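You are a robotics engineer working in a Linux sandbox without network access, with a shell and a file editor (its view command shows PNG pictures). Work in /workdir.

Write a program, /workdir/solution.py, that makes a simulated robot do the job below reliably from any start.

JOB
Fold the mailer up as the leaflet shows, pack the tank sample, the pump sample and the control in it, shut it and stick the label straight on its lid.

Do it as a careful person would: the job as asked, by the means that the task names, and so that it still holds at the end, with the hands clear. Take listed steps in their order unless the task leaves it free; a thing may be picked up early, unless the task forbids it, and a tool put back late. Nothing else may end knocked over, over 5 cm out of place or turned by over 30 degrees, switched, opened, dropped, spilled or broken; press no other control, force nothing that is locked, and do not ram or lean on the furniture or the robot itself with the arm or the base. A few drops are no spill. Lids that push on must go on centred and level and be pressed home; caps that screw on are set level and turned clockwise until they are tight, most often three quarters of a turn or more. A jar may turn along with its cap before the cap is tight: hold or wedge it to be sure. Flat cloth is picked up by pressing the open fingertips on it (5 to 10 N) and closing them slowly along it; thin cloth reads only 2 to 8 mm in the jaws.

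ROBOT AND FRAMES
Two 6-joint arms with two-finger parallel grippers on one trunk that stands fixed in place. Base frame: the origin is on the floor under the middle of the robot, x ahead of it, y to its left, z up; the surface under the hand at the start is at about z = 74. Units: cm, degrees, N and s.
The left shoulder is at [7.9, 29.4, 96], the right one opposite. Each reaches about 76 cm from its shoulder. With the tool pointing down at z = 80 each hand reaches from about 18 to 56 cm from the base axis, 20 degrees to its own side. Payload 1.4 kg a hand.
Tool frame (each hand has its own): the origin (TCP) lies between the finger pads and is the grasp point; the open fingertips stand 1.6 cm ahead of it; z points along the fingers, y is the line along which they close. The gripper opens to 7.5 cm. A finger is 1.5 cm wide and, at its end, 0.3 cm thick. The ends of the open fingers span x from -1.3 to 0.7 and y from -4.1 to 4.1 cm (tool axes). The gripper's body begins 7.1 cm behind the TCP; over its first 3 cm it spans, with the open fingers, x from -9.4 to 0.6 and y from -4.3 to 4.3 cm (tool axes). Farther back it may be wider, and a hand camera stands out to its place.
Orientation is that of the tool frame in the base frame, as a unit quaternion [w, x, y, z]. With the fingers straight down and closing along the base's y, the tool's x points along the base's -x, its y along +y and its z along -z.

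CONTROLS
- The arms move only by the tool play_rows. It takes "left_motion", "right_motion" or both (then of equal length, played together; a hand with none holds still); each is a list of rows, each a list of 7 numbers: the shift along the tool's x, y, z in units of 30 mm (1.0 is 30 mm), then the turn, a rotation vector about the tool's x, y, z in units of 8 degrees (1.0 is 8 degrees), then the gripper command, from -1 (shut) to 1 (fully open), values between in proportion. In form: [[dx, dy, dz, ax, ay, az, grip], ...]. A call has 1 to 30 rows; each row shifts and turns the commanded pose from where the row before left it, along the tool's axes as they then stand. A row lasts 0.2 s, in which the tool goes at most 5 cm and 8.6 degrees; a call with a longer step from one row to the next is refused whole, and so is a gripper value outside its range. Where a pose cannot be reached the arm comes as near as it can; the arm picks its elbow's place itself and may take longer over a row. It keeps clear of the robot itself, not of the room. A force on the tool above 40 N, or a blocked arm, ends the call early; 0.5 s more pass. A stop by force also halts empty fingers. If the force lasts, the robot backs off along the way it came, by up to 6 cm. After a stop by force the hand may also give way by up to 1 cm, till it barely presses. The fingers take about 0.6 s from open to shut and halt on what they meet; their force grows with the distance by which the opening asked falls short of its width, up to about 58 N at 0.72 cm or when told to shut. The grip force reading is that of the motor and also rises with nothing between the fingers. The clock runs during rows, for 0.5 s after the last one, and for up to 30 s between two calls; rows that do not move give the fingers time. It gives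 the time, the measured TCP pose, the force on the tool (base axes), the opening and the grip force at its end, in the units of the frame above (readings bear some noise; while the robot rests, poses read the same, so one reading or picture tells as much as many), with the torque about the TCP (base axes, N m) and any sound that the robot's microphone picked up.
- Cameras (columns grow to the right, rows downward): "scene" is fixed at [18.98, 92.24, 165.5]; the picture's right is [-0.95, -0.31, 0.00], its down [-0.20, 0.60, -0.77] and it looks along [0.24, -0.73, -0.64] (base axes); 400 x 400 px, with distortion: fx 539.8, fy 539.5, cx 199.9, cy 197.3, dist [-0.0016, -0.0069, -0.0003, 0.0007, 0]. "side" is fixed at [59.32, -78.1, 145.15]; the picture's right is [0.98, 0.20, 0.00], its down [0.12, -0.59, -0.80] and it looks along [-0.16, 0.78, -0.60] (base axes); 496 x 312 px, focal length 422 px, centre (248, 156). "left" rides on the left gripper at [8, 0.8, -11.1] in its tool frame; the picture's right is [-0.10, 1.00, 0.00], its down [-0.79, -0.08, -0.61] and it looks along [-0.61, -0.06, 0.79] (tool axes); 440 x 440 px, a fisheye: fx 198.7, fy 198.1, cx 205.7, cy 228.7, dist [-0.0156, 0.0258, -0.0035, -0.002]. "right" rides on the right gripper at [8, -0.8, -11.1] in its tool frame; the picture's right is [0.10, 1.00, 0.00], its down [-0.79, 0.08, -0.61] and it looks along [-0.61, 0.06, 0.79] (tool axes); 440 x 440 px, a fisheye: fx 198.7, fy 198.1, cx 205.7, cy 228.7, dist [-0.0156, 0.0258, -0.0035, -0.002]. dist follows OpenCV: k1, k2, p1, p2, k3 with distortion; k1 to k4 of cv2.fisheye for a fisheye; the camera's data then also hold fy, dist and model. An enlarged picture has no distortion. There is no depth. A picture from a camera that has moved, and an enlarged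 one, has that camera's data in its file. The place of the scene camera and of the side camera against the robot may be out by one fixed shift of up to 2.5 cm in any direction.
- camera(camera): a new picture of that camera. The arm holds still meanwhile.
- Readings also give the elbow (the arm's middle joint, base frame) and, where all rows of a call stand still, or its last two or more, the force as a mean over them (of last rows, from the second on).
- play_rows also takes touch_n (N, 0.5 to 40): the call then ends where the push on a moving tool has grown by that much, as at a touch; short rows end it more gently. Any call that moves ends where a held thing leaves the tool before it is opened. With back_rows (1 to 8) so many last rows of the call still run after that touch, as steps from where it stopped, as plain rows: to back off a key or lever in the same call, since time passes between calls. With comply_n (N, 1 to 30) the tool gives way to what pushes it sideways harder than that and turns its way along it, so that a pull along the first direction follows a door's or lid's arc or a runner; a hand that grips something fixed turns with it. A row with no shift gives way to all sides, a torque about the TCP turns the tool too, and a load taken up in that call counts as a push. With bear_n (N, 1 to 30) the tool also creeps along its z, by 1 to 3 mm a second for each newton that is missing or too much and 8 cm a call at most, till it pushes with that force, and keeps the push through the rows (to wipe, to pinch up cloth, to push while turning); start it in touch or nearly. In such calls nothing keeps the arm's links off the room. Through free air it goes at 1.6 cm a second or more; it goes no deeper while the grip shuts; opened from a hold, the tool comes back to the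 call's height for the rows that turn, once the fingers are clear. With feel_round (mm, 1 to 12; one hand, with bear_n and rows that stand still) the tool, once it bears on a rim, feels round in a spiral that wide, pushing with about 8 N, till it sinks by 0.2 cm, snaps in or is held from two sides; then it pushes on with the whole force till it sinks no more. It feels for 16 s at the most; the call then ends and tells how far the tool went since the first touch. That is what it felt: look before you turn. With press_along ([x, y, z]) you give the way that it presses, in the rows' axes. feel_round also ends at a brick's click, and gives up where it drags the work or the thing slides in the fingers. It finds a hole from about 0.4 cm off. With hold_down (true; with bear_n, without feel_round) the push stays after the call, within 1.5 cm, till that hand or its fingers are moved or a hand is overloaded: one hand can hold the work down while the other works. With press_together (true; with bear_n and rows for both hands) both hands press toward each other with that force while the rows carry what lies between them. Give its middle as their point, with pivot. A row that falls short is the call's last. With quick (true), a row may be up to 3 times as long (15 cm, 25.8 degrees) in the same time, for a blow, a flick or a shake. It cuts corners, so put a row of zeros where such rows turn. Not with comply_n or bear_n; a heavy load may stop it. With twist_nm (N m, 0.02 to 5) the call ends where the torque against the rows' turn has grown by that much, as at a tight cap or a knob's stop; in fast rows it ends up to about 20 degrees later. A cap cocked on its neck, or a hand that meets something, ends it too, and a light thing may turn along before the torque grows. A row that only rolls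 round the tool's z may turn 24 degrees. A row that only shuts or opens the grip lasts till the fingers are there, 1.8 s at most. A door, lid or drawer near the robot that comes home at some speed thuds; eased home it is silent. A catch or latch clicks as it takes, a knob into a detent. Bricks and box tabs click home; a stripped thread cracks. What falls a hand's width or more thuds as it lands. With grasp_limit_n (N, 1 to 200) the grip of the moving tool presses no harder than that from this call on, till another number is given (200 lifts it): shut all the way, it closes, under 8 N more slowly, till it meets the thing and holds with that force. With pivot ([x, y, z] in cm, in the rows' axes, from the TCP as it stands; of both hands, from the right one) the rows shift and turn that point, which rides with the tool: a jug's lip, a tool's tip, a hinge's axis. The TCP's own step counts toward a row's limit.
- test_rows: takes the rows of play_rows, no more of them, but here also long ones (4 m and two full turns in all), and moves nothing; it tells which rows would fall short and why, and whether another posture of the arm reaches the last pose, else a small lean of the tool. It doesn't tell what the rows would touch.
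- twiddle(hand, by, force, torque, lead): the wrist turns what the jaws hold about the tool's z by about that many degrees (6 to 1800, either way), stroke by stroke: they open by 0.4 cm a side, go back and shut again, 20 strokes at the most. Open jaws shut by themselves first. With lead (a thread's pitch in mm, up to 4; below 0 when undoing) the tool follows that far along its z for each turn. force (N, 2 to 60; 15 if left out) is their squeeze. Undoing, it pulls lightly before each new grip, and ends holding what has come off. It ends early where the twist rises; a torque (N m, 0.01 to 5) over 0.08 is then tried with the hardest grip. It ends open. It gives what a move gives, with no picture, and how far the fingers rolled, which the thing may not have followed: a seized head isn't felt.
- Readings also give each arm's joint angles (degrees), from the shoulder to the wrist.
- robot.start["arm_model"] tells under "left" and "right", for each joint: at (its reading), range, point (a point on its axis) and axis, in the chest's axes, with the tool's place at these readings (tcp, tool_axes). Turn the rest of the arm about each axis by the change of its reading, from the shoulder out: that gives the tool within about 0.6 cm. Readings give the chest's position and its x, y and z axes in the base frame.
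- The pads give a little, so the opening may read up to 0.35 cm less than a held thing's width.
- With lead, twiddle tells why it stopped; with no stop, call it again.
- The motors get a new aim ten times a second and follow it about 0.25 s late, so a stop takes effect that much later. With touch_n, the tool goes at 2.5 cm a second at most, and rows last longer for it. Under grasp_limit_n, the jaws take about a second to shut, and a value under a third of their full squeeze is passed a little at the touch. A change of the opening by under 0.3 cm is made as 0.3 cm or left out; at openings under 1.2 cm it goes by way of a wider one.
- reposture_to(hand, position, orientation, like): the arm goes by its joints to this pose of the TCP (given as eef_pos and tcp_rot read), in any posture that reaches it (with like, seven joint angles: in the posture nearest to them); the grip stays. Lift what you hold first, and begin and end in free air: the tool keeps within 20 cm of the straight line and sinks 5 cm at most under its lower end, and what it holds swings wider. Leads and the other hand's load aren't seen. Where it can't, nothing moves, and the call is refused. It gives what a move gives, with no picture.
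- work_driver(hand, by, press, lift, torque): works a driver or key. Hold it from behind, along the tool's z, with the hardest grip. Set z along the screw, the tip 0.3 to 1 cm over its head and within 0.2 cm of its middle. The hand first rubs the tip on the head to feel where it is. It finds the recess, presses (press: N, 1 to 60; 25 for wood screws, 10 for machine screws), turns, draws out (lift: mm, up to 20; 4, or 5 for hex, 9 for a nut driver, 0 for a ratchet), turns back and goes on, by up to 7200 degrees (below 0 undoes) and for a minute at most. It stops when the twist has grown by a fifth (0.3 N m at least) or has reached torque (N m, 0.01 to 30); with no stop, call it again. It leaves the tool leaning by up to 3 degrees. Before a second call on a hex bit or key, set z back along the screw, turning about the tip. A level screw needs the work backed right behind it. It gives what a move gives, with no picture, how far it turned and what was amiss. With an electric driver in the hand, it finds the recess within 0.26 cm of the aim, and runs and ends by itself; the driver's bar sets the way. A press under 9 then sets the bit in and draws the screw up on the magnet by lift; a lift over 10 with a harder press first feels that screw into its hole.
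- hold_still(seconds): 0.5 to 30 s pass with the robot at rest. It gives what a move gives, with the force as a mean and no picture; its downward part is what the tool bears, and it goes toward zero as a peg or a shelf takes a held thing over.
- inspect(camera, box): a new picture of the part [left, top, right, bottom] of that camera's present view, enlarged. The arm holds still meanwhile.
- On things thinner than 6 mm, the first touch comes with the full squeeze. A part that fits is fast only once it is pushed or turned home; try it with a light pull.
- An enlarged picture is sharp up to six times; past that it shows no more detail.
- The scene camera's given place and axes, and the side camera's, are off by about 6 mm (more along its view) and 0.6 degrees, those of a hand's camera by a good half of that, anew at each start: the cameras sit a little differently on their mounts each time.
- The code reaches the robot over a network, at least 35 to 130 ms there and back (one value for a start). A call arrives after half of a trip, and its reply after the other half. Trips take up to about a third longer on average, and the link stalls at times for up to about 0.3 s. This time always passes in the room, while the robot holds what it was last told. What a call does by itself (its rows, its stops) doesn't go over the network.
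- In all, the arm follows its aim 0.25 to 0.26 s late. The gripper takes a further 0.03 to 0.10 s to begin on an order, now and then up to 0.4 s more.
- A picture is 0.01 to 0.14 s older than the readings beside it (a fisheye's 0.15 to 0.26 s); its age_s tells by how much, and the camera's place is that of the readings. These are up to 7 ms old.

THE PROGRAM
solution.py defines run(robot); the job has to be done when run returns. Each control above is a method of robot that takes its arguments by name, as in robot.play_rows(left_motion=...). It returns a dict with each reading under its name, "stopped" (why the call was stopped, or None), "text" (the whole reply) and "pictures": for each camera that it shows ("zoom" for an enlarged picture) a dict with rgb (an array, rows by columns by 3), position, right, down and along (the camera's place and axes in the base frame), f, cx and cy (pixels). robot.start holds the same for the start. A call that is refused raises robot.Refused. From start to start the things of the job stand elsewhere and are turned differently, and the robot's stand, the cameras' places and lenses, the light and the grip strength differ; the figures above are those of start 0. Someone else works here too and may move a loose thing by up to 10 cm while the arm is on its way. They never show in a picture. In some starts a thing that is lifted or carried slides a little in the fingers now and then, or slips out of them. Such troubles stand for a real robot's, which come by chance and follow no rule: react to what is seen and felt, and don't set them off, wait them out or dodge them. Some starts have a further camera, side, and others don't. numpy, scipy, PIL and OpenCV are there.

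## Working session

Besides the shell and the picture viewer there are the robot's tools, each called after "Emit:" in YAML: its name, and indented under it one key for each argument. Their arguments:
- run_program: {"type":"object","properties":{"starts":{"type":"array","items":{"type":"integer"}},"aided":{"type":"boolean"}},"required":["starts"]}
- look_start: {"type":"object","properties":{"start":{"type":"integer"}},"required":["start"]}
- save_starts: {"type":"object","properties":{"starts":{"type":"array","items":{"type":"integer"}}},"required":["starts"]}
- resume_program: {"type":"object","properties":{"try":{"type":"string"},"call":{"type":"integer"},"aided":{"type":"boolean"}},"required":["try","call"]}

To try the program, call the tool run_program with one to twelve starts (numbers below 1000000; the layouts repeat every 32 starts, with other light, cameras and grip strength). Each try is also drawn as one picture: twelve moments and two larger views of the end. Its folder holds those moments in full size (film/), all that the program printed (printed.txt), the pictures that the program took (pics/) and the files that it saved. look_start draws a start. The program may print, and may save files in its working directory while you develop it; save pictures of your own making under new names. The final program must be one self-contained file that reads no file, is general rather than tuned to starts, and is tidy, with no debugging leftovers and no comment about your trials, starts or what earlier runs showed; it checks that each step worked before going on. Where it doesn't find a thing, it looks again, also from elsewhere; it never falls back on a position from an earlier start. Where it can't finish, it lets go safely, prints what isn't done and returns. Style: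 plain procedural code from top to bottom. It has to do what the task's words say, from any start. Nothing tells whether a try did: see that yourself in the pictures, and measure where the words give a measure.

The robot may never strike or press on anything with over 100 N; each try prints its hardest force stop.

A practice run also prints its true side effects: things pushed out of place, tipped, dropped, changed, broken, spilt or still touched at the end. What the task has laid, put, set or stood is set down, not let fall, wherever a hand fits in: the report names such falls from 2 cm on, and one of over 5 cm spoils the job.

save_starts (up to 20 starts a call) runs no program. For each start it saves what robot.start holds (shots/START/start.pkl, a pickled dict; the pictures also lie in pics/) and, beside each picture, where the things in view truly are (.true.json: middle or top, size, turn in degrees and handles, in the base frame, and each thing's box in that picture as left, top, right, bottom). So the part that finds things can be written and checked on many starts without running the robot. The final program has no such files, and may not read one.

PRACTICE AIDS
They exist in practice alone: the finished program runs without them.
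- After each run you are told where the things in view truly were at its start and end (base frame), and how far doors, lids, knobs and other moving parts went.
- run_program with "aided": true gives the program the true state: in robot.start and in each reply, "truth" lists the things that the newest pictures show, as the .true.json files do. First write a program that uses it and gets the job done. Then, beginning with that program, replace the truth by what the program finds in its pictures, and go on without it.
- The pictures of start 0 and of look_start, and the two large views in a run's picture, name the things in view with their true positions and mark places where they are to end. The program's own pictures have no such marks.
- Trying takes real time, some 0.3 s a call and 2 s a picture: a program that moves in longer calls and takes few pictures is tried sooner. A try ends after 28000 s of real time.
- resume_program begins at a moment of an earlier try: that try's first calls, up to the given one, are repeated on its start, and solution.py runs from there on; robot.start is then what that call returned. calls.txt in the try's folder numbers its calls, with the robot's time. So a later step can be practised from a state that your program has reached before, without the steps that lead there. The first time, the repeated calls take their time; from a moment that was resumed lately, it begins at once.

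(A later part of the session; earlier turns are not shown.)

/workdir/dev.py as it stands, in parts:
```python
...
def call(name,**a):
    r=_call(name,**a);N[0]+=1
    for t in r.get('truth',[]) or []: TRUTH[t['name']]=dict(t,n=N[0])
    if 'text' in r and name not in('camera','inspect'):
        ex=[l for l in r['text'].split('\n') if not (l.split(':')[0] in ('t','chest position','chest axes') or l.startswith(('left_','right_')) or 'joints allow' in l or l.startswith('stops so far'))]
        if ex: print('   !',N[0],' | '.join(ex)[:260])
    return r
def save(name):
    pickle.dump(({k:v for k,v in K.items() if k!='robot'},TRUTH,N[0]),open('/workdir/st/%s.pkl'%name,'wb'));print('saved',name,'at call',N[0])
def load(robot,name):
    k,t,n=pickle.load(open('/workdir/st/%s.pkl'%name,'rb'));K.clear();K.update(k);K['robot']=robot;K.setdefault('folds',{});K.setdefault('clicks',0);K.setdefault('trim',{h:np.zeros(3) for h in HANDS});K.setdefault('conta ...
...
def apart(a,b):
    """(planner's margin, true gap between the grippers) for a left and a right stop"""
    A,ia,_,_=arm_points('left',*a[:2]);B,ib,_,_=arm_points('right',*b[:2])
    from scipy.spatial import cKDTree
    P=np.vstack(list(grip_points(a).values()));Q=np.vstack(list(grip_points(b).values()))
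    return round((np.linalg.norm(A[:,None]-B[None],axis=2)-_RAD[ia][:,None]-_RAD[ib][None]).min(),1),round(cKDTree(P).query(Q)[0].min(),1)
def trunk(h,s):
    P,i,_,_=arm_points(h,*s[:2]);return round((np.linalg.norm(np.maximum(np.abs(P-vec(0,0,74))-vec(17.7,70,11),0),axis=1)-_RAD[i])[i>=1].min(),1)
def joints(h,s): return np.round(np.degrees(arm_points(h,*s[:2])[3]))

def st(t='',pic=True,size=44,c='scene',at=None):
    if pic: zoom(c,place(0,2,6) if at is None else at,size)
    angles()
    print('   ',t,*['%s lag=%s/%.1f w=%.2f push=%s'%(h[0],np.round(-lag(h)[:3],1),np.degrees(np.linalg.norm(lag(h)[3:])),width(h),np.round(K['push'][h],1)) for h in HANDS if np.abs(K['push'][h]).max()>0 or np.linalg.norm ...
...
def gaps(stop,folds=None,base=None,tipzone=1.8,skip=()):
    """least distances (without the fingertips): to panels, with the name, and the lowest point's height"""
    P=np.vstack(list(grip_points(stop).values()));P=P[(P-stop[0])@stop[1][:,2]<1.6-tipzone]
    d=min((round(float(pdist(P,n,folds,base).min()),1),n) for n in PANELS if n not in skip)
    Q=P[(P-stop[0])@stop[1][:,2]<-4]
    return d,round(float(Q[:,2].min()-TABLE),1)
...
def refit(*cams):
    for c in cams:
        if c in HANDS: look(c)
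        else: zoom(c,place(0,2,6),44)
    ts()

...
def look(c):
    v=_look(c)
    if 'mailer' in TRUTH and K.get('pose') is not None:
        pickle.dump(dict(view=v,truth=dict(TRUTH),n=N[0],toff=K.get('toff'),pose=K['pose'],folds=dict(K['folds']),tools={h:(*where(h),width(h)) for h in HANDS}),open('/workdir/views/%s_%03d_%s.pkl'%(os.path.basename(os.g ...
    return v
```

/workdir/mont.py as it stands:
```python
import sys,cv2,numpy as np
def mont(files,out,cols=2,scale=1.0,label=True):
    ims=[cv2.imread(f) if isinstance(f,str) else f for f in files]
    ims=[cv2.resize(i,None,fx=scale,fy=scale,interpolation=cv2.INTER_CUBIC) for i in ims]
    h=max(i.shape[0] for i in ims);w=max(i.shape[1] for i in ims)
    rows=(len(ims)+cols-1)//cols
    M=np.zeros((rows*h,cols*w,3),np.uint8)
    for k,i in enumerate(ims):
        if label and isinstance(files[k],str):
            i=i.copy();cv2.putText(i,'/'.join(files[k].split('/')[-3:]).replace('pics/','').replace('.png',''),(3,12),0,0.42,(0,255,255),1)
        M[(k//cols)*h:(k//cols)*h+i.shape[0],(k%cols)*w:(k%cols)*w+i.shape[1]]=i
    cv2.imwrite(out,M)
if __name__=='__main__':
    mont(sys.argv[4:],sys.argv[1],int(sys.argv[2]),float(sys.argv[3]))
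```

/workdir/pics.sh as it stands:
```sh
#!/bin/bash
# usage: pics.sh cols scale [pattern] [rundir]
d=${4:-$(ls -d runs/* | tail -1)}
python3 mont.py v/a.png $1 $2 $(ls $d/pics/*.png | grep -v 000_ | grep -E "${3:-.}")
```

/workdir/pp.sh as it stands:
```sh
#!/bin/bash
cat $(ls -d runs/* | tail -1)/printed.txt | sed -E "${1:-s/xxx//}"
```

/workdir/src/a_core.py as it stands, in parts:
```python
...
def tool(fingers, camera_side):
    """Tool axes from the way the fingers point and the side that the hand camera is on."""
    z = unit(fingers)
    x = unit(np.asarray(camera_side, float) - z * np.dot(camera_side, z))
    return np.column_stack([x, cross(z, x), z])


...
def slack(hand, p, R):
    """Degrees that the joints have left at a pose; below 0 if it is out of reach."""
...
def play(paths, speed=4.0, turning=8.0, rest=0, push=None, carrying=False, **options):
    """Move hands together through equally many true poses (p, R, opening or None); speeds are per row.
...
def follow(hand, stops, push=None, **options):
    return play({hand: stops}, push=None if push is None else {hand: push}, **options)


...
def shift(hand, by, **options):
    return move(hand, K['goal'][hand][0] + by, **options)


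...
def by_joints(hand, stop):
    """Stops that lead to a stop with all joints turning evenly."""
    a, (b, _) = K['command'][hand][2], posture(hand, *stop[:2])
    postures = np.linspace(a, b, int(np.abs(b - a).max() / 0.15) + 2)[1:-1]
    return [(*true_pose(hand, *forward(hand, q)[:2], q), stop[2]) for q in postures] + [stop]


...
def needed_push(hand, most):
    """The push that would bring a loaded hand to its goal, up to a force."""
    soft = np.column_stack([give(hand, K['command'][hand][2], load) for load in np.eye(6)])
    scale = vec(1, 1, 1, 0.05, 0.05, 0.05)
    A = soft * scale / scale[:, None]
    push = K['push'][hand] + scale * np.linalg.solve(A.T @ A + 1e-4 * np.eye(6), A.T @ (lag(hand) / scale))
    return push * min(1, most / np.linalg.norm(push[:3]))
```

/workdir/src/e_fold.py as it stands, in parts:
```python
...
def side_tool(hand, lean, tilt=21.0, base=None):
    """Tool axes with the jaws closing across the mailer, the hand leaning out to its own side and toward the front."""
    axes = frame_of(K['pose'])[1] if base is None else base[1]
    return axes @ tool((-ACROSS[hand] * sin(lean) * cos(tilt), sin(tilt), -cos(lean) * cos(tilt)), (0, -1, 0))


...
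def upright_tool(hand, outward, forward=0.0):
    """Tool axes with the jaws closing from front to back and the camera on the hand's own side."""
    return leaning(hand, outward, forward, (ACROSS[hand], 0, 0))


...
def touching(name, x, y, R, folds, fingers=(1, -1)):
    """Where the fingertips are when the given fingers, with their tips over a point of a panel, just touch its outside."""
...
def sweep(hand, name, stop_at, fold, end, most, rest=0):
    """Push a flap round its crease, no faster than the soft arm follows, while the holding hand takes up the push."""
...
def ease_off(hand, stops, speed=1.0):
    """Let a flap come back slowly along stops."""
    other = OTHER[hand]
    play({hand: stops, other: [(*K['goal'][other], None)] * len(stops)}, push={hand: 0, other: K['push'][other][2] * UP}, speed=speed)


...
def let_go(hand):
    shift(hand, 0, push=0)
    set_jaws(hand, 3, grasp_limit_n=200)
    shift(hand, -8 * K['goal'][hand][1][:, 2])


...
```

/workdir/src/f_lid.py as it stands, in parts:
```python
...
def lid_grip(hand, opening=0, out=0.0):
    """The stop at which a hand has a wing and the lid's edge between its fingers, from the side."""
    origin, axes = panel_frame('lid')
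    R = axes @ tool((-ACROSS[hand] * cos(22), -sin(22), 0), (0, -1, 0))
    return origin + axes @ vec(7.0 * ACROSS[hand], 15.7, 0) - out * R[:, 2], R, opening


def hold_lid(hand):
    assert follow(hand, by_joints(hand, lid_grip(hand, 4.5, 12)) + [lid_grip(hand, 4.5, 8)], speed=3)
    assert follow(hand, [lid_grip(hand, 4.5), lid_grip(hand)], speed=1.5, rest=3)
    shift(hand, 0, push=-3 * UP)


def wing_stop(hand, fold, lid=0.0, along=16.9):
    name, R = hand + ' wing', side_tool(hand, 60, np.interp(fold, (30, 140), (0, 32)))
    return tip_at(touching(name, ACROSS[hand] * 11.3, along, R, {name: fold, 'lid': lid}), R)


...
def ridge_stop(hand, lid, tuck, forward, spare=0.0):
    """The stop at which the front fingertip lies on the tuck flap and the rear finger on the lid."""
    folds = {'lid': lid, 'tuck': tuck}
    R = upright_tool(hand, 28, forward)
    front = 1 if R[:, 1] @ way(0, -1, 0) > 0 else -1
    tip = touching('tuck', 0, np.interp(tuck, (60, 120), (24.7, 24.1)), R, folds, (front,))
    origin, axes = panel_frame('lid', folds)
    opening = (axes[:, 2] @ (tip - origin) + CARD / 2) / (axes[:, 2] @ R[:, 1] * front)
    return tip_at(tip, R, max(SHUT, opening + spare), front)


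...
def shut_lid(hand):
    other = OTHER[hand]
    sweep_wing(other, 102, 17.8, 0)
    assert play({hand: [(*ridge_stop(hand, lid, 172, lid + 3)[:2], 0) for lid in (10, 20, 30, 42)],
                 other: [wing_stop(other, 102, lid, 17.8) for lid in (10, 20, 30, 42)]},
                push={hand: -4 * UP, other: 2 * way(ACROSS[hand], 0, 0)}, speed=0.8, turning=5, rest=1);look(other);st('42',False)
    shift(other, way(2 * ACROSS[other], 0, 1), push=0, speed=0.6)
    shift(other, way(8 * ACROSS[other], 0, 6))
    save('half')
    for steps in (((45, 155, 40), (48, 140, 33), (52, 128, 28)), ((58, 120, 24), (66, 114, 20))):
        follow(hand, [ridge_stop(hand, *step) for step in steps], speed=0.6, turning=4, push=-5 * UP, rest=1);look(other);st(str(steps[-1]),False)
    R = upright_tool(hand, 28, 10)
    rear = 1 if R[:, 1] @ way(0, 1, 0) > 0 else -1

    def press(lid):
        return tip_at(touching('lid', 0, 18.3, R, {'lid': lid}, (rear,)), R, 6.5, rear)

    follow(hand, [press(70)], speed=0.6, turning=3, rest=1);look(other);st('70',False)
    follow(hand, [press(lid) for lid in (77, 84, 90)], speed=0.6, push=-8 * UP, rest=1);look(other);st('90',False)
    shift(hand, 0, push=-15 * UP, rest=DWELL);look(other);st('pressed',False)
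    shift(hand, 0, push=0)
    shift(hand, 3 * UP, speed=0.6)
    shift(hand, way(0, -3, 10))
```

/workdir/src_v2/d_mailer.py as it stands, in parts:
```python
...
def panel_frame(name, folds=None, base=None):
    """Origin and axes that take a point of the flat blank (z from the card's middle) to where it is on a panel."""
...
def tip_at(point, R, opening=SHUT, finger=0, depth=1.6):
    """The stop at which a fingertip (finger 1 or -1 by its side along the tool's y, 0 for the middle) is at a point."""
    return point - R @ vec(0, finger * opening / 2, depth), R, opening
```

Emit:
resume_program:
  try: "090_start29"
  call: 245
  aided: true

```text
start 29: the program ran to its end; ended at 445 s after 54 calls; force stops 0; side effects: none; picture: runs/093_start29/film.png
truly, at the start (base frame, cm): mailer middle [39.6, -6.9, 74.1], turned -90.0 degrees; tank sample middle [58.1, 24.5, 75.7], turned -67.0 degrees; mailer inside top [40.0, -6.9, 74.3], turned -90.0 degrees; pump sample middle [47.1, 17.0, 75.7], turned -46.0 degrees; control middle [58.3, 9.7, 75.7], turned 124.0 degrees; label middle [48.1, -35.8, 81.5], turned -74.0 degrees; mailer right outer wall middle [39.6, -18.6, 74.1], turned to -0.0 degrees (shut 90.0, open 0.0); mailer right front ear middle [31.7, -17.6, 74.1], turned to -0.0 degrees (shut 90.0, open 0.0); mailer right wall top middle [39.6, -21.9, 74.1], turned to -0.0 degrees (shut 90.0, open 0.0); red lead middle [38.4, 56.0, 74.2]; mailer right inner wall middle [39.6, -25.0, 74.1], turned to -0.0 degrees (shut 90.0, open 0.0); white lead middle [38.4, 44.0, 74.2]; mailer front wall middle [31.6, -6.9, 74.1], turned to 0.0 degrees (shut 90.0, open 0.0); mailer right back ear middle [47.5, -17.6, 74.1], turned to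 0.0 degrees (shut 90.0, open 0.0); mailer back wall middle [47.7, -6.9, 74.1], turned to -0.0 degrees (shut 90.0, open 0.0); red plug middle [50.4, 53.8, 74.6], turned -90.0 degrees
truly, at the end (base frame, cm): mailer middle [38.1, 1.7, 74.1], turned -93.0 degrees; tank sample middle [58.1, 24.5, 75.7], turned -67.0 degrees; mailer inside top [38.5, 1.7, 74.3], turned -93.0 degrees; pump sample middle [43.1, 25.4, 75.7], turned -37.0 degrees; control middle [54.8, 19.6, 75.7], turned 60.0 degrees; label middle [48.1, -35.8, 81.5], turned -74.0 degrees; mailer tuck flap middle [35.3, 1.9, 85.6], turned to 104.0 degrees (shut 90.0, open 0.0); mailer left lid wing middle [38.8, 9.5, 82.5], turned to 87.2 degrees (shut 90.0, open 0.0); mailer lid middle [40.0, 1.6, 83.8], turned to 38.0 degrees (shut 90.0, open 0.0); mailer left wall top middle [38.6, 10.2, 80.0], turned to 80.2 degrees (shut 90.0, open 0.0); mailer right lid wing middle [37.9, -5.9, 82.5], turned to 91.1 degrees (shut 90.0, open 0.0); mailer left outer wall middle [38.6, 10.6, 77.1], turned to 89.6 degrees (shut 90.0, open 0.0); mailer left inner wall middle [38.6, 9.8, 77.2], turned to 99.0 degrees (shut 90.0, open 0.0); mailer left front ear middle [35.7, 10.4, 76.9], turned to 89.4 degrees (shut 90.0, open 0.0); mailer right wall top middle [37.7, -6.8, 80.0], turned to 80.4 degrees (shut 90.0, open 0.0); mailer front wall middle [33.0, 2.0, 77.0], turned to 89.6 degrees (shut 90.0, open 0.0)
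truly, parts that move: mailer right outer wall turns from 90 (shut) to 0 (open) degrees: -0 at the start, -0 to 89.6 on the way, 89.6 at the end; mailer right front ear turns from 90 (shut) to 0 (open) degrees: -0 at the start, -0 to -0 on the way, -0 at the end; mailer right wall top turns from 90 (shut) to 0 (open) degrees: -0 at the start, -0 to 80.4 on the way, 80.4 at the end; mailer right inner wall turns from 90 (shut) to 0 (open) degrees: -0 at the start, -0 to 98.8 on the way, 98.8 at the end; mailer front wall turns from 90 (shut) to 0 (open) degrees: 0 at the start, 0 to 89.6 on the way, 89.6 at the end; mailer right back ear turns from 90 (shut) to 0 (open) degrees: 0 at the start, 0 to 89.4 on the way, 89.4 at the end; mailer back wall turns from 90 (shut) to 0 (open) degrees: -0 at the start, -0 to 91.3 on the way, 91.3 at the end; mailer left lid wing turns from 90 (shut) to 0 (open) degrees: -0.6 at the start, -0.9 to 97.4 on the way, 87.2 at the end
and): the held thing left the tool; the commanded pose is now the measured one
   T#265 [41.4, 0.6, 74.2] -83.0 0 lid=4 Rlidwing=91 tuckflap=144
    free l lag=[0 0.1 -0.3]/0.5 w=3.00 push=[0 0 0 0 0 0] r lag=[-0.5 -0.6 0.3]/1.7 w=2.05 push=[0 0 -2 0 0 0]
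   T#267 [41.6, 1.5, 74.3] -88.0 1 lid=4 Rlidwing=91 tuckflap=172
    flat l lag=[-0.1 0.1 -0.2]/0.5 w=3.00 push=[0 0 0 0 0 0] r lag=[-0.4 -0.2 1.1]/1.0 w=0.49 push=[0 0 0 0 0 0]
   T#268 [41.6, 1.5, 74.3] -88.0 1 lid=4 Rlidwing=91 tuckflap=172
saved ridge at call 268
    sw -7 [-0.2 0.1 0.1] [0 0.1 -0.4] [0.3 -0.3 1.1]
    sw 11 [-0.7 -1.4 1.7] [0.2 0.1 0.3] [0.5 -0.1 1.1]
    sw 29 [-0.9 -1.9 0.7] [0.1 0.3 0] [0.6 -0.4 1.1]
    sw 47 [-0.9 -3.3 1.4] [-0.2 0.1 0.2] [0.9 -0.4 0.9]
    sw 65 [1.7 -3 1.3] [0.1 -0.1 0] [0.8 -0.5 1]
    sw 83 [2.3 -2.2 1.5] [0.2 -0.2 0.1] [0.6 -0.2 1.1]
    sw 101 [1.9 -1.3 1.1] [0.2 -0.2 0] [0.5 0 1]
    sw 102 [1.4 -1.7 1.3] [0.1 0 0] [0.5 0.1 1.1]
   T#278 [42.3, 1.1, 74.3] -88.0 1 lid=4 Rlidwing=91 Llidwing=97 tuckflap=172
    wing l lag=[0 -0.1 0]/0.2 w=0.00 push=[-1.7 -1.5 1.3 0.2 -0.2 0.3] r lag=[0.1 -0.5 1.1]/1.5 w=0.49 push=[1.2 1 0 0 0 -0.2]
   T#280 [42.6, 1.7, 74.6] -92.0 3 lid=45 Rlidwing=91 Llidwing=88 tuckflap=172
    42 l lag=[-0.1 -0.3 0.5]/1.2 w=0.00 push=[0.1 -2 0 0 0 0] r lag=[-0.2 0.2 0.7]/2.3 w=0.49 push=[0 0 -4 0 0 0]
saved half at call 282
   T#284 [42.1, 2.1, 74.1] -91.0 0 lid=48 Rlidwing=91 Llidwing=88 tuckflap=122
    (52, 128, 28) l lag=[0 0 -0.3]/0.9 w=0.00 push=[0 0 0 0 0 0] r lag=[-0.1 -0.1 0.6]/0.5 w=3.14 push=[0 0 -5 0 0 0]
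   T#286 [42.2, 2.1, 74.1] -91.0 0 lid=62 Rlidwing=91 Llidwing=88 tuckflap=106
    (66, 114, 20) l lag=[0 0 -0.3]/0.9 w=0.00 push=[0 0 0 0 0 0] r lag=[-0.3 -0.1 0.6]/0.8 w=4.65 push=[0 0 -5 0 0 0]
   T#288 [40.4, 1.8, 74.1] -93.0 0 lid=58 Rlidwing=91 Llidwing=88 tuckflap=104
    70 l lag=[0 0 -0.3]/0.9 w=0.00 push=[0 0 0 0 0 0] r lag=[0.3 -0.3 0.2]/1.6 w=6.47 push=[0 0 -5 0 0 0]
   T#290 [40.3, 1.8, 74.1] -93.0 0 lid=59 Rlidwing=91 Llidwing=88 tuckflap=104
    90 l lag=[0 0 -0.3]/0.9 w=0.00 push=[0 0 0 0 0 0] r lag=[1.5 0.2 1.7]/4.1 w=6.47 push=[0 0 -8 0 0 0]
   T#292 [40.4, 1.8, 74.1] -93.0 0 lid=59 Rlidwing=91 Llidwing=88 tuckflap=104
    pressed l lag=[0 0 -0.3]/0.9 w=0.00 push=[0 0 0 0 0 0] r lag=[1.4 0.2 1.4]/3.4 w=6.50 push=[0 0 -15 0 0 0]
   T#297 [38.1, 1.7, 74.1] -93.0 0 lid=38 Rlidwing=91 Llidwing=87 tuckflap=104
   T#299 [38.1, 1.7, 74.1] -93.0 0 lid=38 Rlidwing=91 Llidwing=87 tuckflap=104
saved shut at call 299
```

```bash
cd /workdir; ./pp.sh | head -20; ./pics.sh 4 0.8 . runs/093_start29
```

```text
    sw -4 [0.1 -0.2 0] [0.1 0 -0.3] [-0.1 0.3 0.3]
    sw 14 [-0.1 -0.8 0.5] [0.1 0.8 -0.2] [-0.1 0.2 0.3]
    sw 25 [0.4 -3.2 1.3] [0.1 0.6 0.1] [-0.2 0.3 0.2]
    sw 37 [0.7 -4.7 0.8] [0 0.5 0.3] [-0.2 0.4 0.2]
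    sw 49 [1.3 -5.4 -0.5] [0.1 0.7 0.6] [-0.2 0.3 0.2]
    sw 56 [1.2 -6.3 -2] [0.1 0.6 0.7] [-0.2 0.4 0.2]
    sw 64 [0.9 -6.7 -4] [0 -0.5 -0.6] [-0.2 0.4 0.2]
    sw 82 [1 -4.9 -4.6] [0.2 -0.9 -1.2] [-0.2 0.4 0.2]
    sw 100 [0.6 -3.1 -3.5] [0.5 -1.4 -1.2] [-0.1 0.5 0.2]
    sw 118 [-0.7 0 -2.5] [0.7 -1.5 -0.7] [0.1 0.3 0.3]
   T#257 [41.1, 1.1, 74.3] -89.0 2 lid=3 Rlidwing=91 tuckflap=114
    118 l lag=[0.3 -0.1 0.3]/1.6 w=0.20 push=[0 -0.5 -3 0 0 0] r lag=[-1.4 -0.8 -0.7]/4.1 w=5.38 push=[-0.1 0.7 -2.5 -0.4 0 0]
   T#259 [41.1, 1.1, 74.3] -89.0 1 lid=3 Rlidwing=91 tuckflap=142
    150 l lag=[0.3 -0.1 0.3]/1.7 w=0.20 push=[0 -0.5 -3 0 0 0] r lag=[-0.3 -0.5 0.2]/1.5 w=2.24 push=[0 0 -3 0 0 0]
   ! 263 stopped in row 2 (right hand): the held thing left the tool; the commanded pose is now the measured one
   T#265 [41.4, 0.6, 74.2] -83.0 0 lid=4 Rlidwing=91 tuckflap=144
    free l lag=[0 0.1 -0.3]/0.5 w=3.00 push=[0 0 0 0 0 0] r lag=[-0.5 -0.6 0.3]/1.7 w=2.05 push=[0 0 -2 0 0 0]
   T#267 [41.6, 1.5, 74.3] -88.0 1 lid=4 Rlidwing=91 tuckflap=172
    flat l lag=[-0.1 0.1 -0.2]/0.5 w=3.00 push=[0 0 0 0 0 0] r lag=[-0.4 -0.2 1.1]/1.0 w=0.49 push=[0 0 0 0 0 0]
   T#268 [41.6, 1.5, 74.3] -88.0 1 lid=4 Rlidwing=91 tuckflap=172
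```

View /workdir/v/a.png

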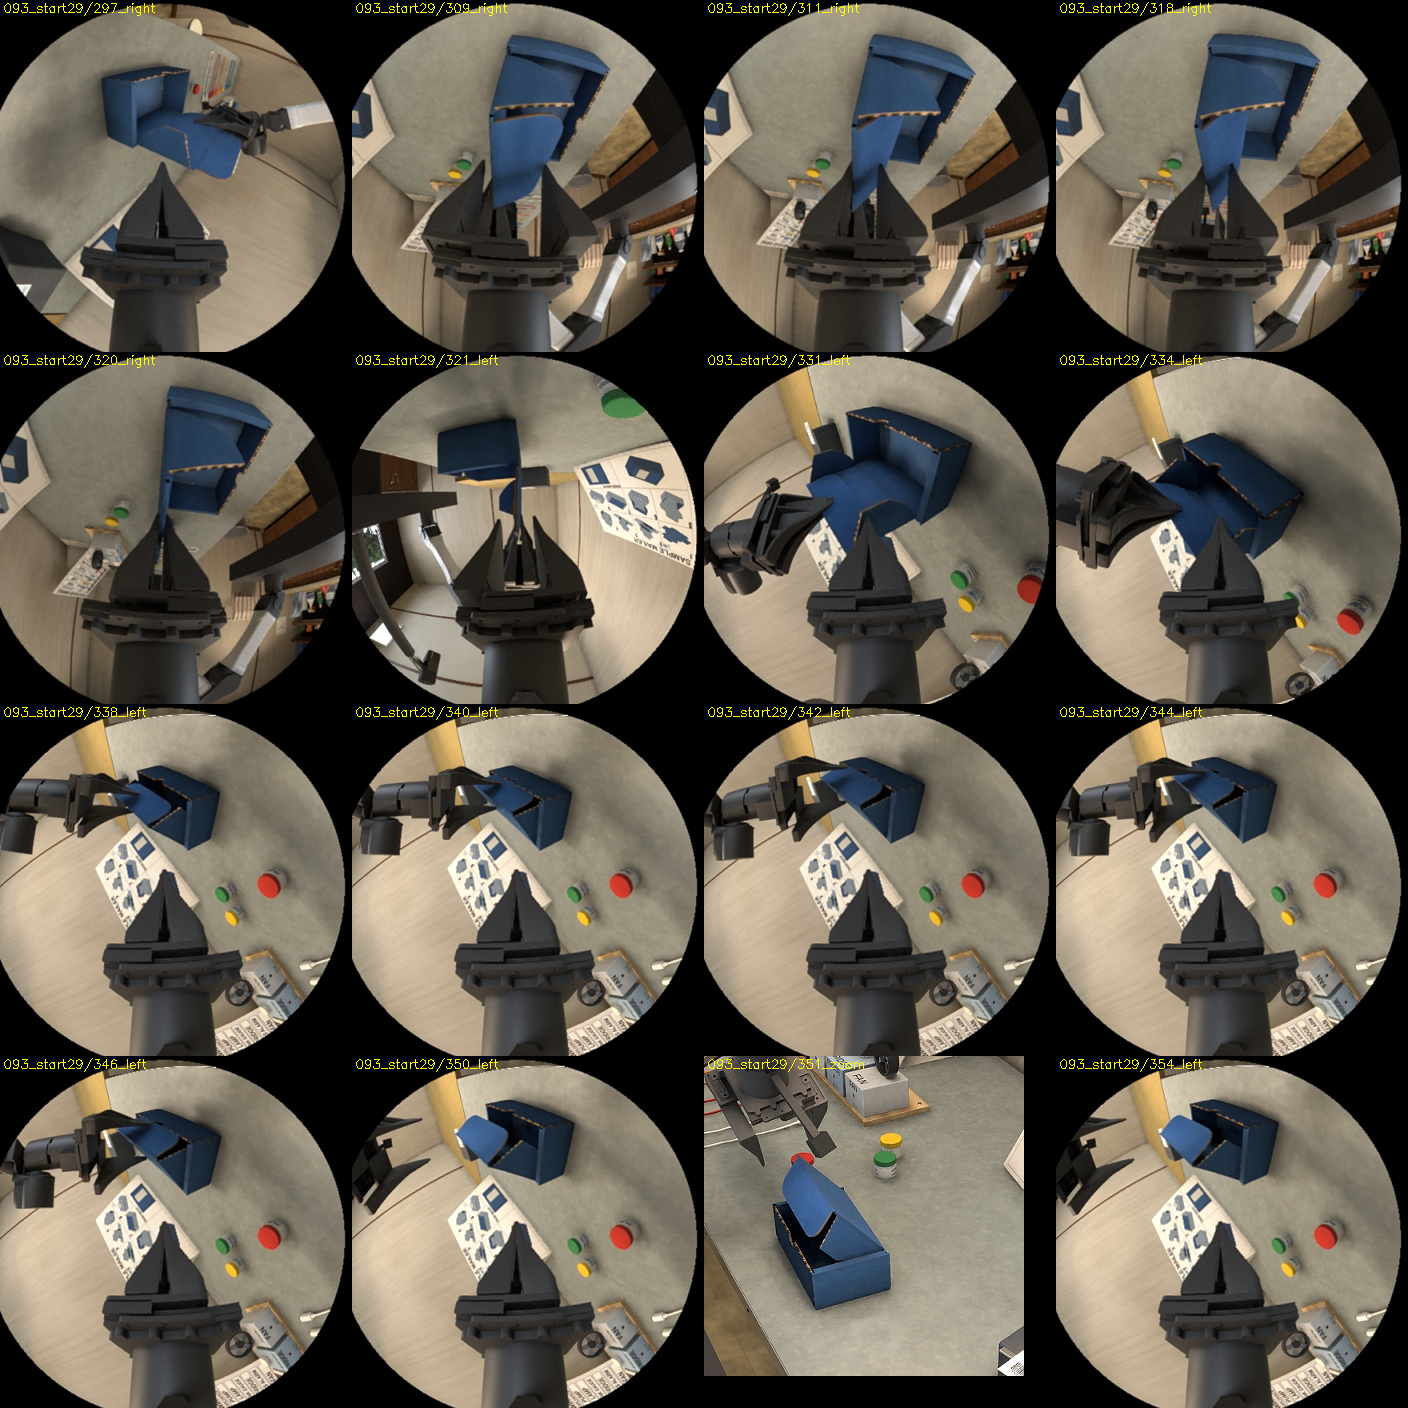

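```bash
cd /workdir; python3 - <<'E'
s=open('src/f_lid.py').read()
s=s.replace("np.interp(tuck, (60, 120), (24.7, 24.1)), R, folds","np.interp(tuck, (60, 120), (24.7, 24.1)) if lid == 0 and tuck < 170 else 23.4, R, folds")
a=s.index("    save('half')")
s=s[:a]+'''    save('half')
    tuck_in(hand)


def tuck_in(hand):
    other = OTHER[hand]
    for steps in (((45, 158, 40), (50, 144, 34), (56, 134, 28)), ((63, 128, 24), (71, 125, 20))):
        follow(hand, [ridge_stop(hand, *step) for step in steps], speed=0.6, turning=4, push=-5 * UP, rest=1);look(other);st(str(steps[-1]),False)
    p, R, wide = ridge_stop(hand, *steps[-1])
    rear = 1 if R[:, 1] @ way(0, 1, 0) > 0 else -1
    origin, axes = panel_frame('lid', {'lid': 71})
    along = (p + R @ vec(0, rear * wide / 2, 1.6) - origin) @ axes[:, 1]
    print(along,wide)

    def press(lid, forward, opening):
        R = upright_tool(hand, 28, forward)
        return tip_at(touching('lid', 0, along, R, {'lid': lid}, (rear,)), R, opening, rear)

    follow(hand, [press(71, 20, (wide + 6) / 2), press(71, 20, 6), press(73, 20, 6)], speed=0.4, turning=3, rest=1);look(other);st('70',False)
    follow(hand, [press(lid, 20, 6) for lid in (78, 84, 90)], speed=0.6, push=-8 * UP, rest=1);look(other);st('90',False)
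    shift(hand, 0, push=-15 * UP, rest=DWELL);look(other);st('pressed',False)
    shift(hand, 0, push=0)
    shift(hand, 3 * UP, speed=0.6)
    shift(hand, way(0, -3, 10))
'''
open('src/f_lid.py','w').write(s)
E
cat > solution.py <<'E'
import sys; sys.path.insert(0,'/workdir')
from dev import *
def run(robot):
    load(robot,'half');K['brief']=K['verbose']=True
    tuck_in('right');refit('left','scene')
    call('hold_still',seconds=10);refit('left')
    save('shut')
E
```

```text
(no output)
```

Emit:
resume_program:
  try: "093_start29"
  call: 282
  aided: true

```text
start 29: the program ran to its end; ended at 445 s after 17 calls; force stops 0; side effects: none; picture: runs/094_start29/film.png
truly, at the start (base frame, cm): mailer middle [39.6, -6.9, 74.1], turned -90.0 degrees; tank sample middle [58.1, 24.5, 75.7], turned -67.0 degrees; mailer inside top [40.0, -6.9, 74.3], turned -90.0 degrees; pump sample middle [47.1, 17.0, 75.7], turned -46.0 degrees; control middle [58.3, 9.7, 75.7], turned 124.0 degrees; label middle [48.1, -35.8, 81.5], turned -74.0 degrees; mailer right outer wall middle [39.6, -18.6, 74.1], turned to -0.0 degrees (shut 90.0, open 0.0); mailer right front ear middle [31.7, -17.6, 74.1], turned to -0.0 degrees (shut 90.0, open 0.0); mailer right wall top middle [39.6, -21.9, 74.1], turned to -0.0 degrees (shut 90.0, open 0.0); red lead middle [38.4, 56.0, 74.2]; mailer right inner wall middle [39.6, -25.0, 74.1], turned to -0.0 degrees (shut 90.0, open 0.0); white lead middle [38.4, 44.0, 74.2]; mailer front wall middle [31.6, -6.9, 74.1], turned to 0.0 degrees (shut 90.0, open 0.0); mailer right back ear middle [47.5, -17.6, 74.1], turned to 0.0 degrees (shut 90.0, open 0.0); mailer back wall middle [47.7, -6.9, 74.1],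 turned to -0.0 degrees (shut 90.0, open 0.0); red plug middle [50.4, 53.8, 74.6], turned -90.0 degrees
truly, at the end (base frame, cm): mailer middle [41.4, 2.0, 74.1], turned -91.0 degrees; tank sample middle [58.1, 24.5, 75.7], turned -67.0 degrees; mailer inside top [41.8, 2.0, 74.3], turned -91.0 degrees; pump sample middle [43.1, 25.4, 75.7], turned -37.0 degrees; control middle [54.8, 19.6, 75.7], turned 60.0 degrees; label middle [48.1, -35.8, 81.5], turned -74.0 degrees; mailer left wall top middle [41.5, 10.5, 80.0], turned to 80.2 degrees (shut 90.0, open 0.0); mailer tuck flap middle [36.8, 2.0, 80.5], turned to 103.3 degrees (shut 90.0, open 0.0); mailer lid middle [41.7, 2.0, 81.5], turned to 70.6 degrees (shut 90.0, open 0.0); mailer left lid wing middle [41.1, 9.7, 79.5], turned to 88.4 degrees (shut 90.0, open 0.0); mailer left outer wall middle [41.5, 10.8, 77.1], turned to 89.6 degrees (shut 90.0, open 0.0); mailer left inner wall middle [41.5, 10.1, 77.2], turned to 99.0 degrees (shut 90.0, open 0.0); mailer right lid wing middle [40.9, -5.7, 79.5], turned to 91.1 degrees (shut 90.0, open 0.0); mailer right wall top middle [41.3, -6.5, 80.0], turned to 80.4 degrees (shut 90.0, open 0.0); mailer front wall middle [36.3, 2.0, 77.0], turned to 89.5 degrees (shut 90.0, open 0.0); mailer right inner wall middle [41.3, -6.2, 77.2], turned to 98.8 degrees (shut 90.0, open 0.0)
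truly, parts that move: mailer right outer wall turns from 90 (shut) to 0 (open) degrees: -0 at the start, -0 to 89.6 on the way, 89.6 at the end; mailer right front ear turns from 90 (shut) to 0 (open) degrees: -0 at the start, -0 to -0 on the way, -0 at the end; mailer right wall top turns from 90 (shut) to 0 (open) degrees: -0 at the start, -0 to 80.4 on the way, 80.4 at the end; mailer right inner wall turns from 90 (shut) to 0 (open) degrees: -0 at the start, -0 to 98.8 on the way, 98.8 at the end; mailer front wall turns from 90 (shut) to 0 (open) degrees: 0 at the start, 0 to 89.6 on the way, 89.5 at the end; mailer right back ear turns from 90 (shut) to 0 (open) degrees: 0 at the start, 0 to 0 on the way, 0 at the end; mailer back wall turns from 90 (shut) to 0 (open) degrees: -0 at the start, -0 to 91.3 on the way, 91.3 at the end; mailer left lid wing turns from 90 (shut) to 0 (open) degrees: -0.6 at the start, -0.9 to 97.4 on the way, 88.4 at the end
   T#284 [41.5, 1.9, 74.1] -91.0 0 lid=50 Rlidwing=91 Llidwing=88 tuckflap=138
    (56, 134, 28) l lag=[0 0 -0.3]/0.9 w=0.00 push=[0 0 0 0 0 0] r lag=[-0.1 -0.2 0.7]/0.8 w=2.11 push=[0 0 -5 0 0 0]
   T#286 [41.6, 2.1, 74.1] -91.0 0 lid=65 Rlidwing=91 Llidwing=88 tuckflap=123
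    (71, 125, 20) l lag=[0 0 -0.3]/0.9 w=0.00 push=[0 0 0 0 0 0] r lag=[-0.3 -0.1 0.7]/0.6 w=3.66 push=[0 0 -5 0 0 0]
16.740072850262155 3.670047190755687
   T#288 [41.8, 2.0, 74.1] -91.0 0 lid=62 Rlidwing=91 Llidwing=88 tuckflap=106
    70 l lag=[0 0 -0.3]/0.9 w=0.00 push=[0 0 0 0 0 0] r lag=[0.3 0 0.6]/0.7 w=6.01 push=[0 0 -5 0 0 0]
   T#290 [41.6, 1.8, 74.1] -91.0 0 lid=88 Rlidwing=91 Llidwing=89 tuckflap=103
    90 l lag=[0 0 -0.3]/0.9 w=0.00 push=[0 0 0 0 0 0] r lag=[-0.1 -0.2 0]/0.8 w=6.01 push=[0 0 -8 0 0 0]
   T#292 [41.4, 1.6, 74.1] -91.0 0 lid=92 Rlidwing=91 Llidwing=89 tuckflap=103
    pressed l lag=[0 0 -0.3]/0.9 w=0.00 push=[0 0 0 0 0 0] r lag=[-0.4 -0.4 -0.6]/1.7 w=6.01 push=[0 0 -15 0 0 0]
   T#297 [41.4, 2.0, 74.1] -91.0 0 lid=71 Rlidwing=91 Llidwing=88 tuckflap=103
   T#299 [41.4, 2.0, 74.1] -91.0 0 lid=71 Rlidwing=91 Llidwing=88 tuckflap=103
saved shut at call 299
```

```bash
cd /workdir; cp src/f_lid.py old_lid_P2.py; python3 - <<'E'
s=open('src/f_lid.py').read()
a=s.index("def wing_stop(")
s=s[:a]+'''def wing_stop(hand, fold):
    name, R = hand + ' wing', side_tool(hand, 60, np.interp(fold, (30, 140), (0, 32)))
    return tip_at(touching(name, ACROSS[hand] * 11.3, 16.9, R, {name: fold, 'lid': 0}), R)


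def crease_wing(hand):
    """Sweep the lid's wing round with the shut fingers, so far that it will stand square by itself."""
    start = K['folds'].get(hand + ' wing', 0) - 25
    p, R, _ = wing_stop(hand, start)
    assert follow(hand, by_joints(hand, (p - 6 * R[:, 2], R, SHUT)) + [(p - 3 * R[:, 2], R, SHUT), (p, R, SHUT)], speed=3)
    sweep(hand, hand + ' wing', lambda fold: wing_stop(hand, fold), start, 155, 7, DWELL)
    look(hand);st('wing',False)
    ease_off(hand, [wing_stop(hand, fold) for fold in (140, 120, 100, 85, 68)])
    shift(hand, -6 * K['goal'][hand][1][:, 2])


def astride(name, x, y, R, folds, spare=0.0):
    """The stop at which the front fingertip lies on a flap of the lid, and the rear one behind the lid with room to spare."""
    origin, axes = panel_frame('lid', folds)
    front = 1 if R[:, 1] @ axes[:, 2] > 0 else -1
    tip = touching(name, x, y, R, folds, (front,))
    opening = (axes[:, 2] @ (tip - origin) + CARD / 2) / (axes[:, 2] @ R[:, 1] * front)
    return tip_at(tip, R, max(SHUT, opening + spare), front)


def wing_pinch(hand, fold, lid=0.0):
    name, side = hand + ' wing', ACROSS[hand]
    R = panel_frame('lid', {'lid': lid})[1] @ tool((-side * cos(22), -sin(22), np.interp(fold, (0, 60), (0.12, 0))), (0, -1, 0))
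    return astride(name, side * np.interp(fold, (60, 120), (11.2, 10.6)), 14.8, R, {name: fold, 'lid': lid},
                   np.interp(fold, (0, 60, 110, 145), (0, 1.8, 1.8, 0)))


def take_wing(hand):
    """Sweep a wing round with the front finger and pinch it onto the lid, which gives this hand a hold of the lid."""
    start = K['folds'].get(hand + ' wing', 0) - 25
    p, R, _ = wing_pinch(hand, start)
    assert follow(hand, by_joints(hand, (p - 7 * R[:, 2], R, SHUT)) + [(p - 3 * R[:, 2], R, SHUT), (p, R, SHUT)], speed=3)
    sweep(hand, hand + ' wing', lambda fold: wing_pinch(hand, fold), start, 112, 7);look(hand);st('112',False)
    other = OTHER[hand]
    play({hand: [wing_pinch(hand, fold) for fold in (128, 145, 160)], other: [(*K['goal'][other], None)] * 3}, speed=0.5,
         push={hand: way(-2 * ACROSS[hand], 0, 0), other: -3 * UP}, rest=1);look(hand);st('160',False)
    follow(hand, [(*wing_pinch(hand, 174)[:2], 0)], push=0, speed=0.5, rest=3);look(hand);st('flat',False)
    let_go(other)
    shift(hand, 0, push=-3 * UP)


def ridge_stop(hand, lid, tuck, spare=0.0):
    R = upright_tool(hand, 28, lid - LID_TILT)
    return astride('tuck', 0, np.interp(tuck, (50, 115), (24.6, 23.6)), R, {'lid': lid, 'tuck': tuck}, spare)


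LID_TILT = 30


def take_ridge(hand):
    """With the lid tilted by the other hand, sweep the tuck flap over with the front finger and stay astride of it."""
    def stop(tuck):
        return ridge_stop(hand, LID_TILT, tuck, np.interp(tuck, (-20, 20, 90, 118), (0, 2.5, 2, 0)))

    other = OTHER[hand]
    follow(other, [(*wing_pinch(other, 174, lid)[:2], 0) for lid in (10, 20, LID_TILT)], push=-5 * UP, turning=4, rest=1)
    K['folds']['lid'] = LID_TILT
    look(other);st('tilted',False)
    p, R, wide = stop(-22)
    assert follow(hand, by_joints(hand, (p + 6 * UP, R, wide)) + [(p, R, wide)], speed=3)
    sweep(hand, 'tuck', stop, -22, 118, 9);look(hand);st('118',False)
    save('astride')


def free_wing(hand):
    follow(hand, [wing_pinch(hand, fold, LID_TILT) for fold in (160, 145, 128, 112, 96, 80)], push=0, speed=0.6)
    shift(hand, -7 * K['goal'][hand][1][:, 2]);look(hand);st('freed',False)
    save('half')


def tuck_in(hand):
    other = OTHER[hand]
    for lid in (38, 46, 54, 61, 67, 72, 72):
        follow(hand, [ridge_stop(hand, lid, 118)], speed=0.6, turning=4, push=needed_push(hand, 12));look(other);st(str(lid),False)
    p, R, wide = ridge_stop(hand, 72, 118)
    rear = 1 if R[:, 1] @ way(0, 1, 0) > 0 else -1
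    origin, axes = panel_frame('lid', {'lid': 72})
    along = (p + R @ vec(0, rear * wide / 2, 1.6) - origin) @ axes[:, 1]
    print(along,wide)

    def press(lid, forward, opening):
        R = upright_tool(hand, 28, forward)
        return tip_at(touching('lid', 0, along, R, {'lid': lid}, (rear,)), R, opening, rear)

    follow(hand, [press(73, 38, wide + 0.6), press(74, 25, wide + 1.4), press(76, 12, 5.5)], speed=0.4, turning=3, rest=1, push=-6 * UP);look(other);st('76',False)
    follow(hand, [press(lid, 12, 5.5) for lid in (83, 90)], speed=0.6, push=-10 * UP, rest=1);look(other);st('90',False)
    shift(hand, 0, push=-15 * UP, rest=DWELL);look(other);st('pressed',False)
    shift(hand, 0, push=0)
    shift(hand, 3 * UP, speed=0.6)
    shift(hand, way(0, -3, 10))
'''
open('src/f_lid.py','w').write(s)
E
cat > t.py <<'E'
from dev import *
load(None,'tray2');K['folds'].update(lid=0,tuck=0)
print(K['pose'],K['folds'])
for f in (-25,0,30,60,90,112,145,174):
    s=wing_pinch('left',f);print(f,round(s[2],2),round(slack('left',*s[:2])),joints('left',s),gaps(s,{'left wing':f}),apart(s,lid_grip('right')))
for lid in (15,30):
    s=(*wing_pinch('left',174,lid)[:2],0.5);print(lid,round(slack('left',*s[:2])),joints('left',s),gaps(s,{'left wing':174,'lid':lid},skip=('lid','left wing')),gaps(s,{'left wing':174,'lid':lid,'tuck':120},skip=('lid','left wing')))
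L=s
for f in (160,128,96,80):
    s=wing_pinch('left',f,30);print(f,round(s[2],2),round(slack('left',*s[:2])),gaps(s,{'left wing':f,'lid':30,'tuck':118},tipzone=0,skip=('lid','left wing')),apart(s,ridge_stop('right',30,118)))
for t in (-22,20,60,90,118):
    s=ridge_stop('right',30,t,np.interp(t, (-20, 20, 90, 118), (0, 2.5, 2, 0)));print('t',t,round(s[2],2),round(slack('right',*s[:2])),gaps(s,{'lid':30,'tuck':t,'right wing':90}),apart(L,s))
for l in (46,61,72):
    s=ridge_stop('right',l,118);print('l',l,round(s[2],2),round(slack('right',*s[:2])),joints('right',s),gaps(s,{'lid':l,'tuck':118,'right wing':90},tipzone=0,skip=('lid','tuck')),trunk('right',s))
for f in (-25,60,155):
    s=wing_stop('right',f);print(f,round(slack('right',*s[:2])),apart((*wing_pinch('left',174)[:2],0.5),s))
E
python3 t.py
```

```text
[39.9 1.12 -89.17] {'front': 89.3, 'back': 89.2, 'lid': 0, 'left front ear': 89.4, 'left back ear': 89.4, 'left outer': 89.6, 'left top': 80.1, 'left inner': 99.0, 'right front ear': 89.4, 'right back ear': 89.6, 'right outer': 89.6, 'right top': 80.4, 'right inner': 98.8, 'right wing': -0.2, 'left wing': -1.3, 'tuck': 0}
-25 0.08 12 [4 52 77 59 22 -98] ((0.0, 'left wing'), 5.7) (np.float64(17.2), np.float64(15.7))
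0 0.08 12 [3 48 84 58 22 -100] ((0.0, 'left wing'), 5.8) (np.float64(17.7), np.float64(16.3))
30 2.46 12 [4 42 94 43 22 -89] ((0.6, 'left wing'), 5.8) (np.float64(17.4), np.float64(15.9))
60 4.82 12 [5 37 103 25 22 -75] ((1.0, 'left wing'), 5.9) (np.float64(16.4), np.float64(15.0))
90 5.21 13 [8 37 105 18 23 -69] ((1.2, 'left wing'), 5.9) (np.float64(14.6), np.float64(13.2))
112 4.79 14 [10 37 106 14 24 -65] ((1.1, 'left wing'), 5.9) (np.float64(13.4), np.float64(12.0))
145 2.07 15 [12 36 108 9 25 -60] ((0.0, 'lid'), 5.9) (np.float64(12.0), np.float64(10.5))
174 0.63 15 [12 37 105 9 25 -59] ((0.0, 'left wing'), 5.9) (np.float64(11.3), np.float64(9.8))
15 19 [14 32 120 -13 29 -61] ((0.2, 'tuck'), 5.7) ((0.0, 'tuck'), 5.7)
30 23 [15 30 133 -35 33 -65] ((0.2, 'tuck'), 5.5) ((0.0, 'tuck'), 5.5)
160 1.37 23 ((0.0, 'tuck'), 5.3) (np.float64(7.5), np.float64(5.3))
128 3.55 21 ((0.6, 'tuck'), 5.2) (np.float64(8.2), np.float64(6.3))
96 5.17 19 ((1.0, 'left inner'), 5.3) (np.float64(9.4), np.float64(7.8))
80 5.19 18 ((1.0, 'left top'), 5.3) (np.float64(10.1), np.float64(8.7))
t -22 0.08 36 ((0.3, 'tuck'), 23.1) (np.float64(8.6), np.float64(7.8))
t 20 3.57 39 ((1.2, 'tuck'), 22.2) (np.float64(8.3), np.float64(7.4))
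t 60 5.64 44 ((1.9, 'tuck'), 19.9) (np.float64(7.9), np.float64(6.2))
t 90 5.71 47 ((1.6, 'tuck'), 18.2) (np.float64(7.8), np.float64(5.4))
t 118 3.07 49 ((0.8, 'lid'), 17.3) (np.float64(7.4), np.float64(5.1))
l 46 3.07 54 [45 21 109 15 81 -46] ((4.7, 'front'), 14.6) 17.0
l 61 3.06 40 [53 19 123 -6 96 -47] ((2.6, 'front'), 11.6) 11.9
l 72 3.05 33 [58 23 130 -21 109 -48] ((0.8, 'front'), 9.1) 7.8
-25 20 (np.float64(16.4), np.float64(15.0))
60 24 (np.float64(16.3), np.float64(14.7))
155 26 (np.float64(11.2), np.float64(9.0))
```

```bash
cd /workdir; sed -i "s/np.interp(fold, (60, 120), (11.2, 10.6)), 14.8, R/np.interp(fold, (60, 120), (11.2, 10.4)), np.interp(fold, (60, 120), (15.0, 14.3)), R/" src/f_lid.py
cat > solution.py <<'E'
import sys; sys.path.insert(0,'/workdir')
from dev import *
def run(robot):
    load(robot,'tray2');K['brief']=K['verbose']=True;K['folds'].update(lid=0,tuck=0)
    hold_lid('right');refit('left')
    take_wing('left');refit('right');save('pinched')
    assert K['folds']['left wing']>150
    K['folds']['lid']=0
    crease_wing('right');refit('right');K['folds']['lid']=0;save('winged')
    take_ridge('right')
    free_wing('left')
    tuck_in('right');refit('left','scene')
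    call('hold_still',seconds=10);refit('left')
    save('shut')
E
```

```text
(no output)
```

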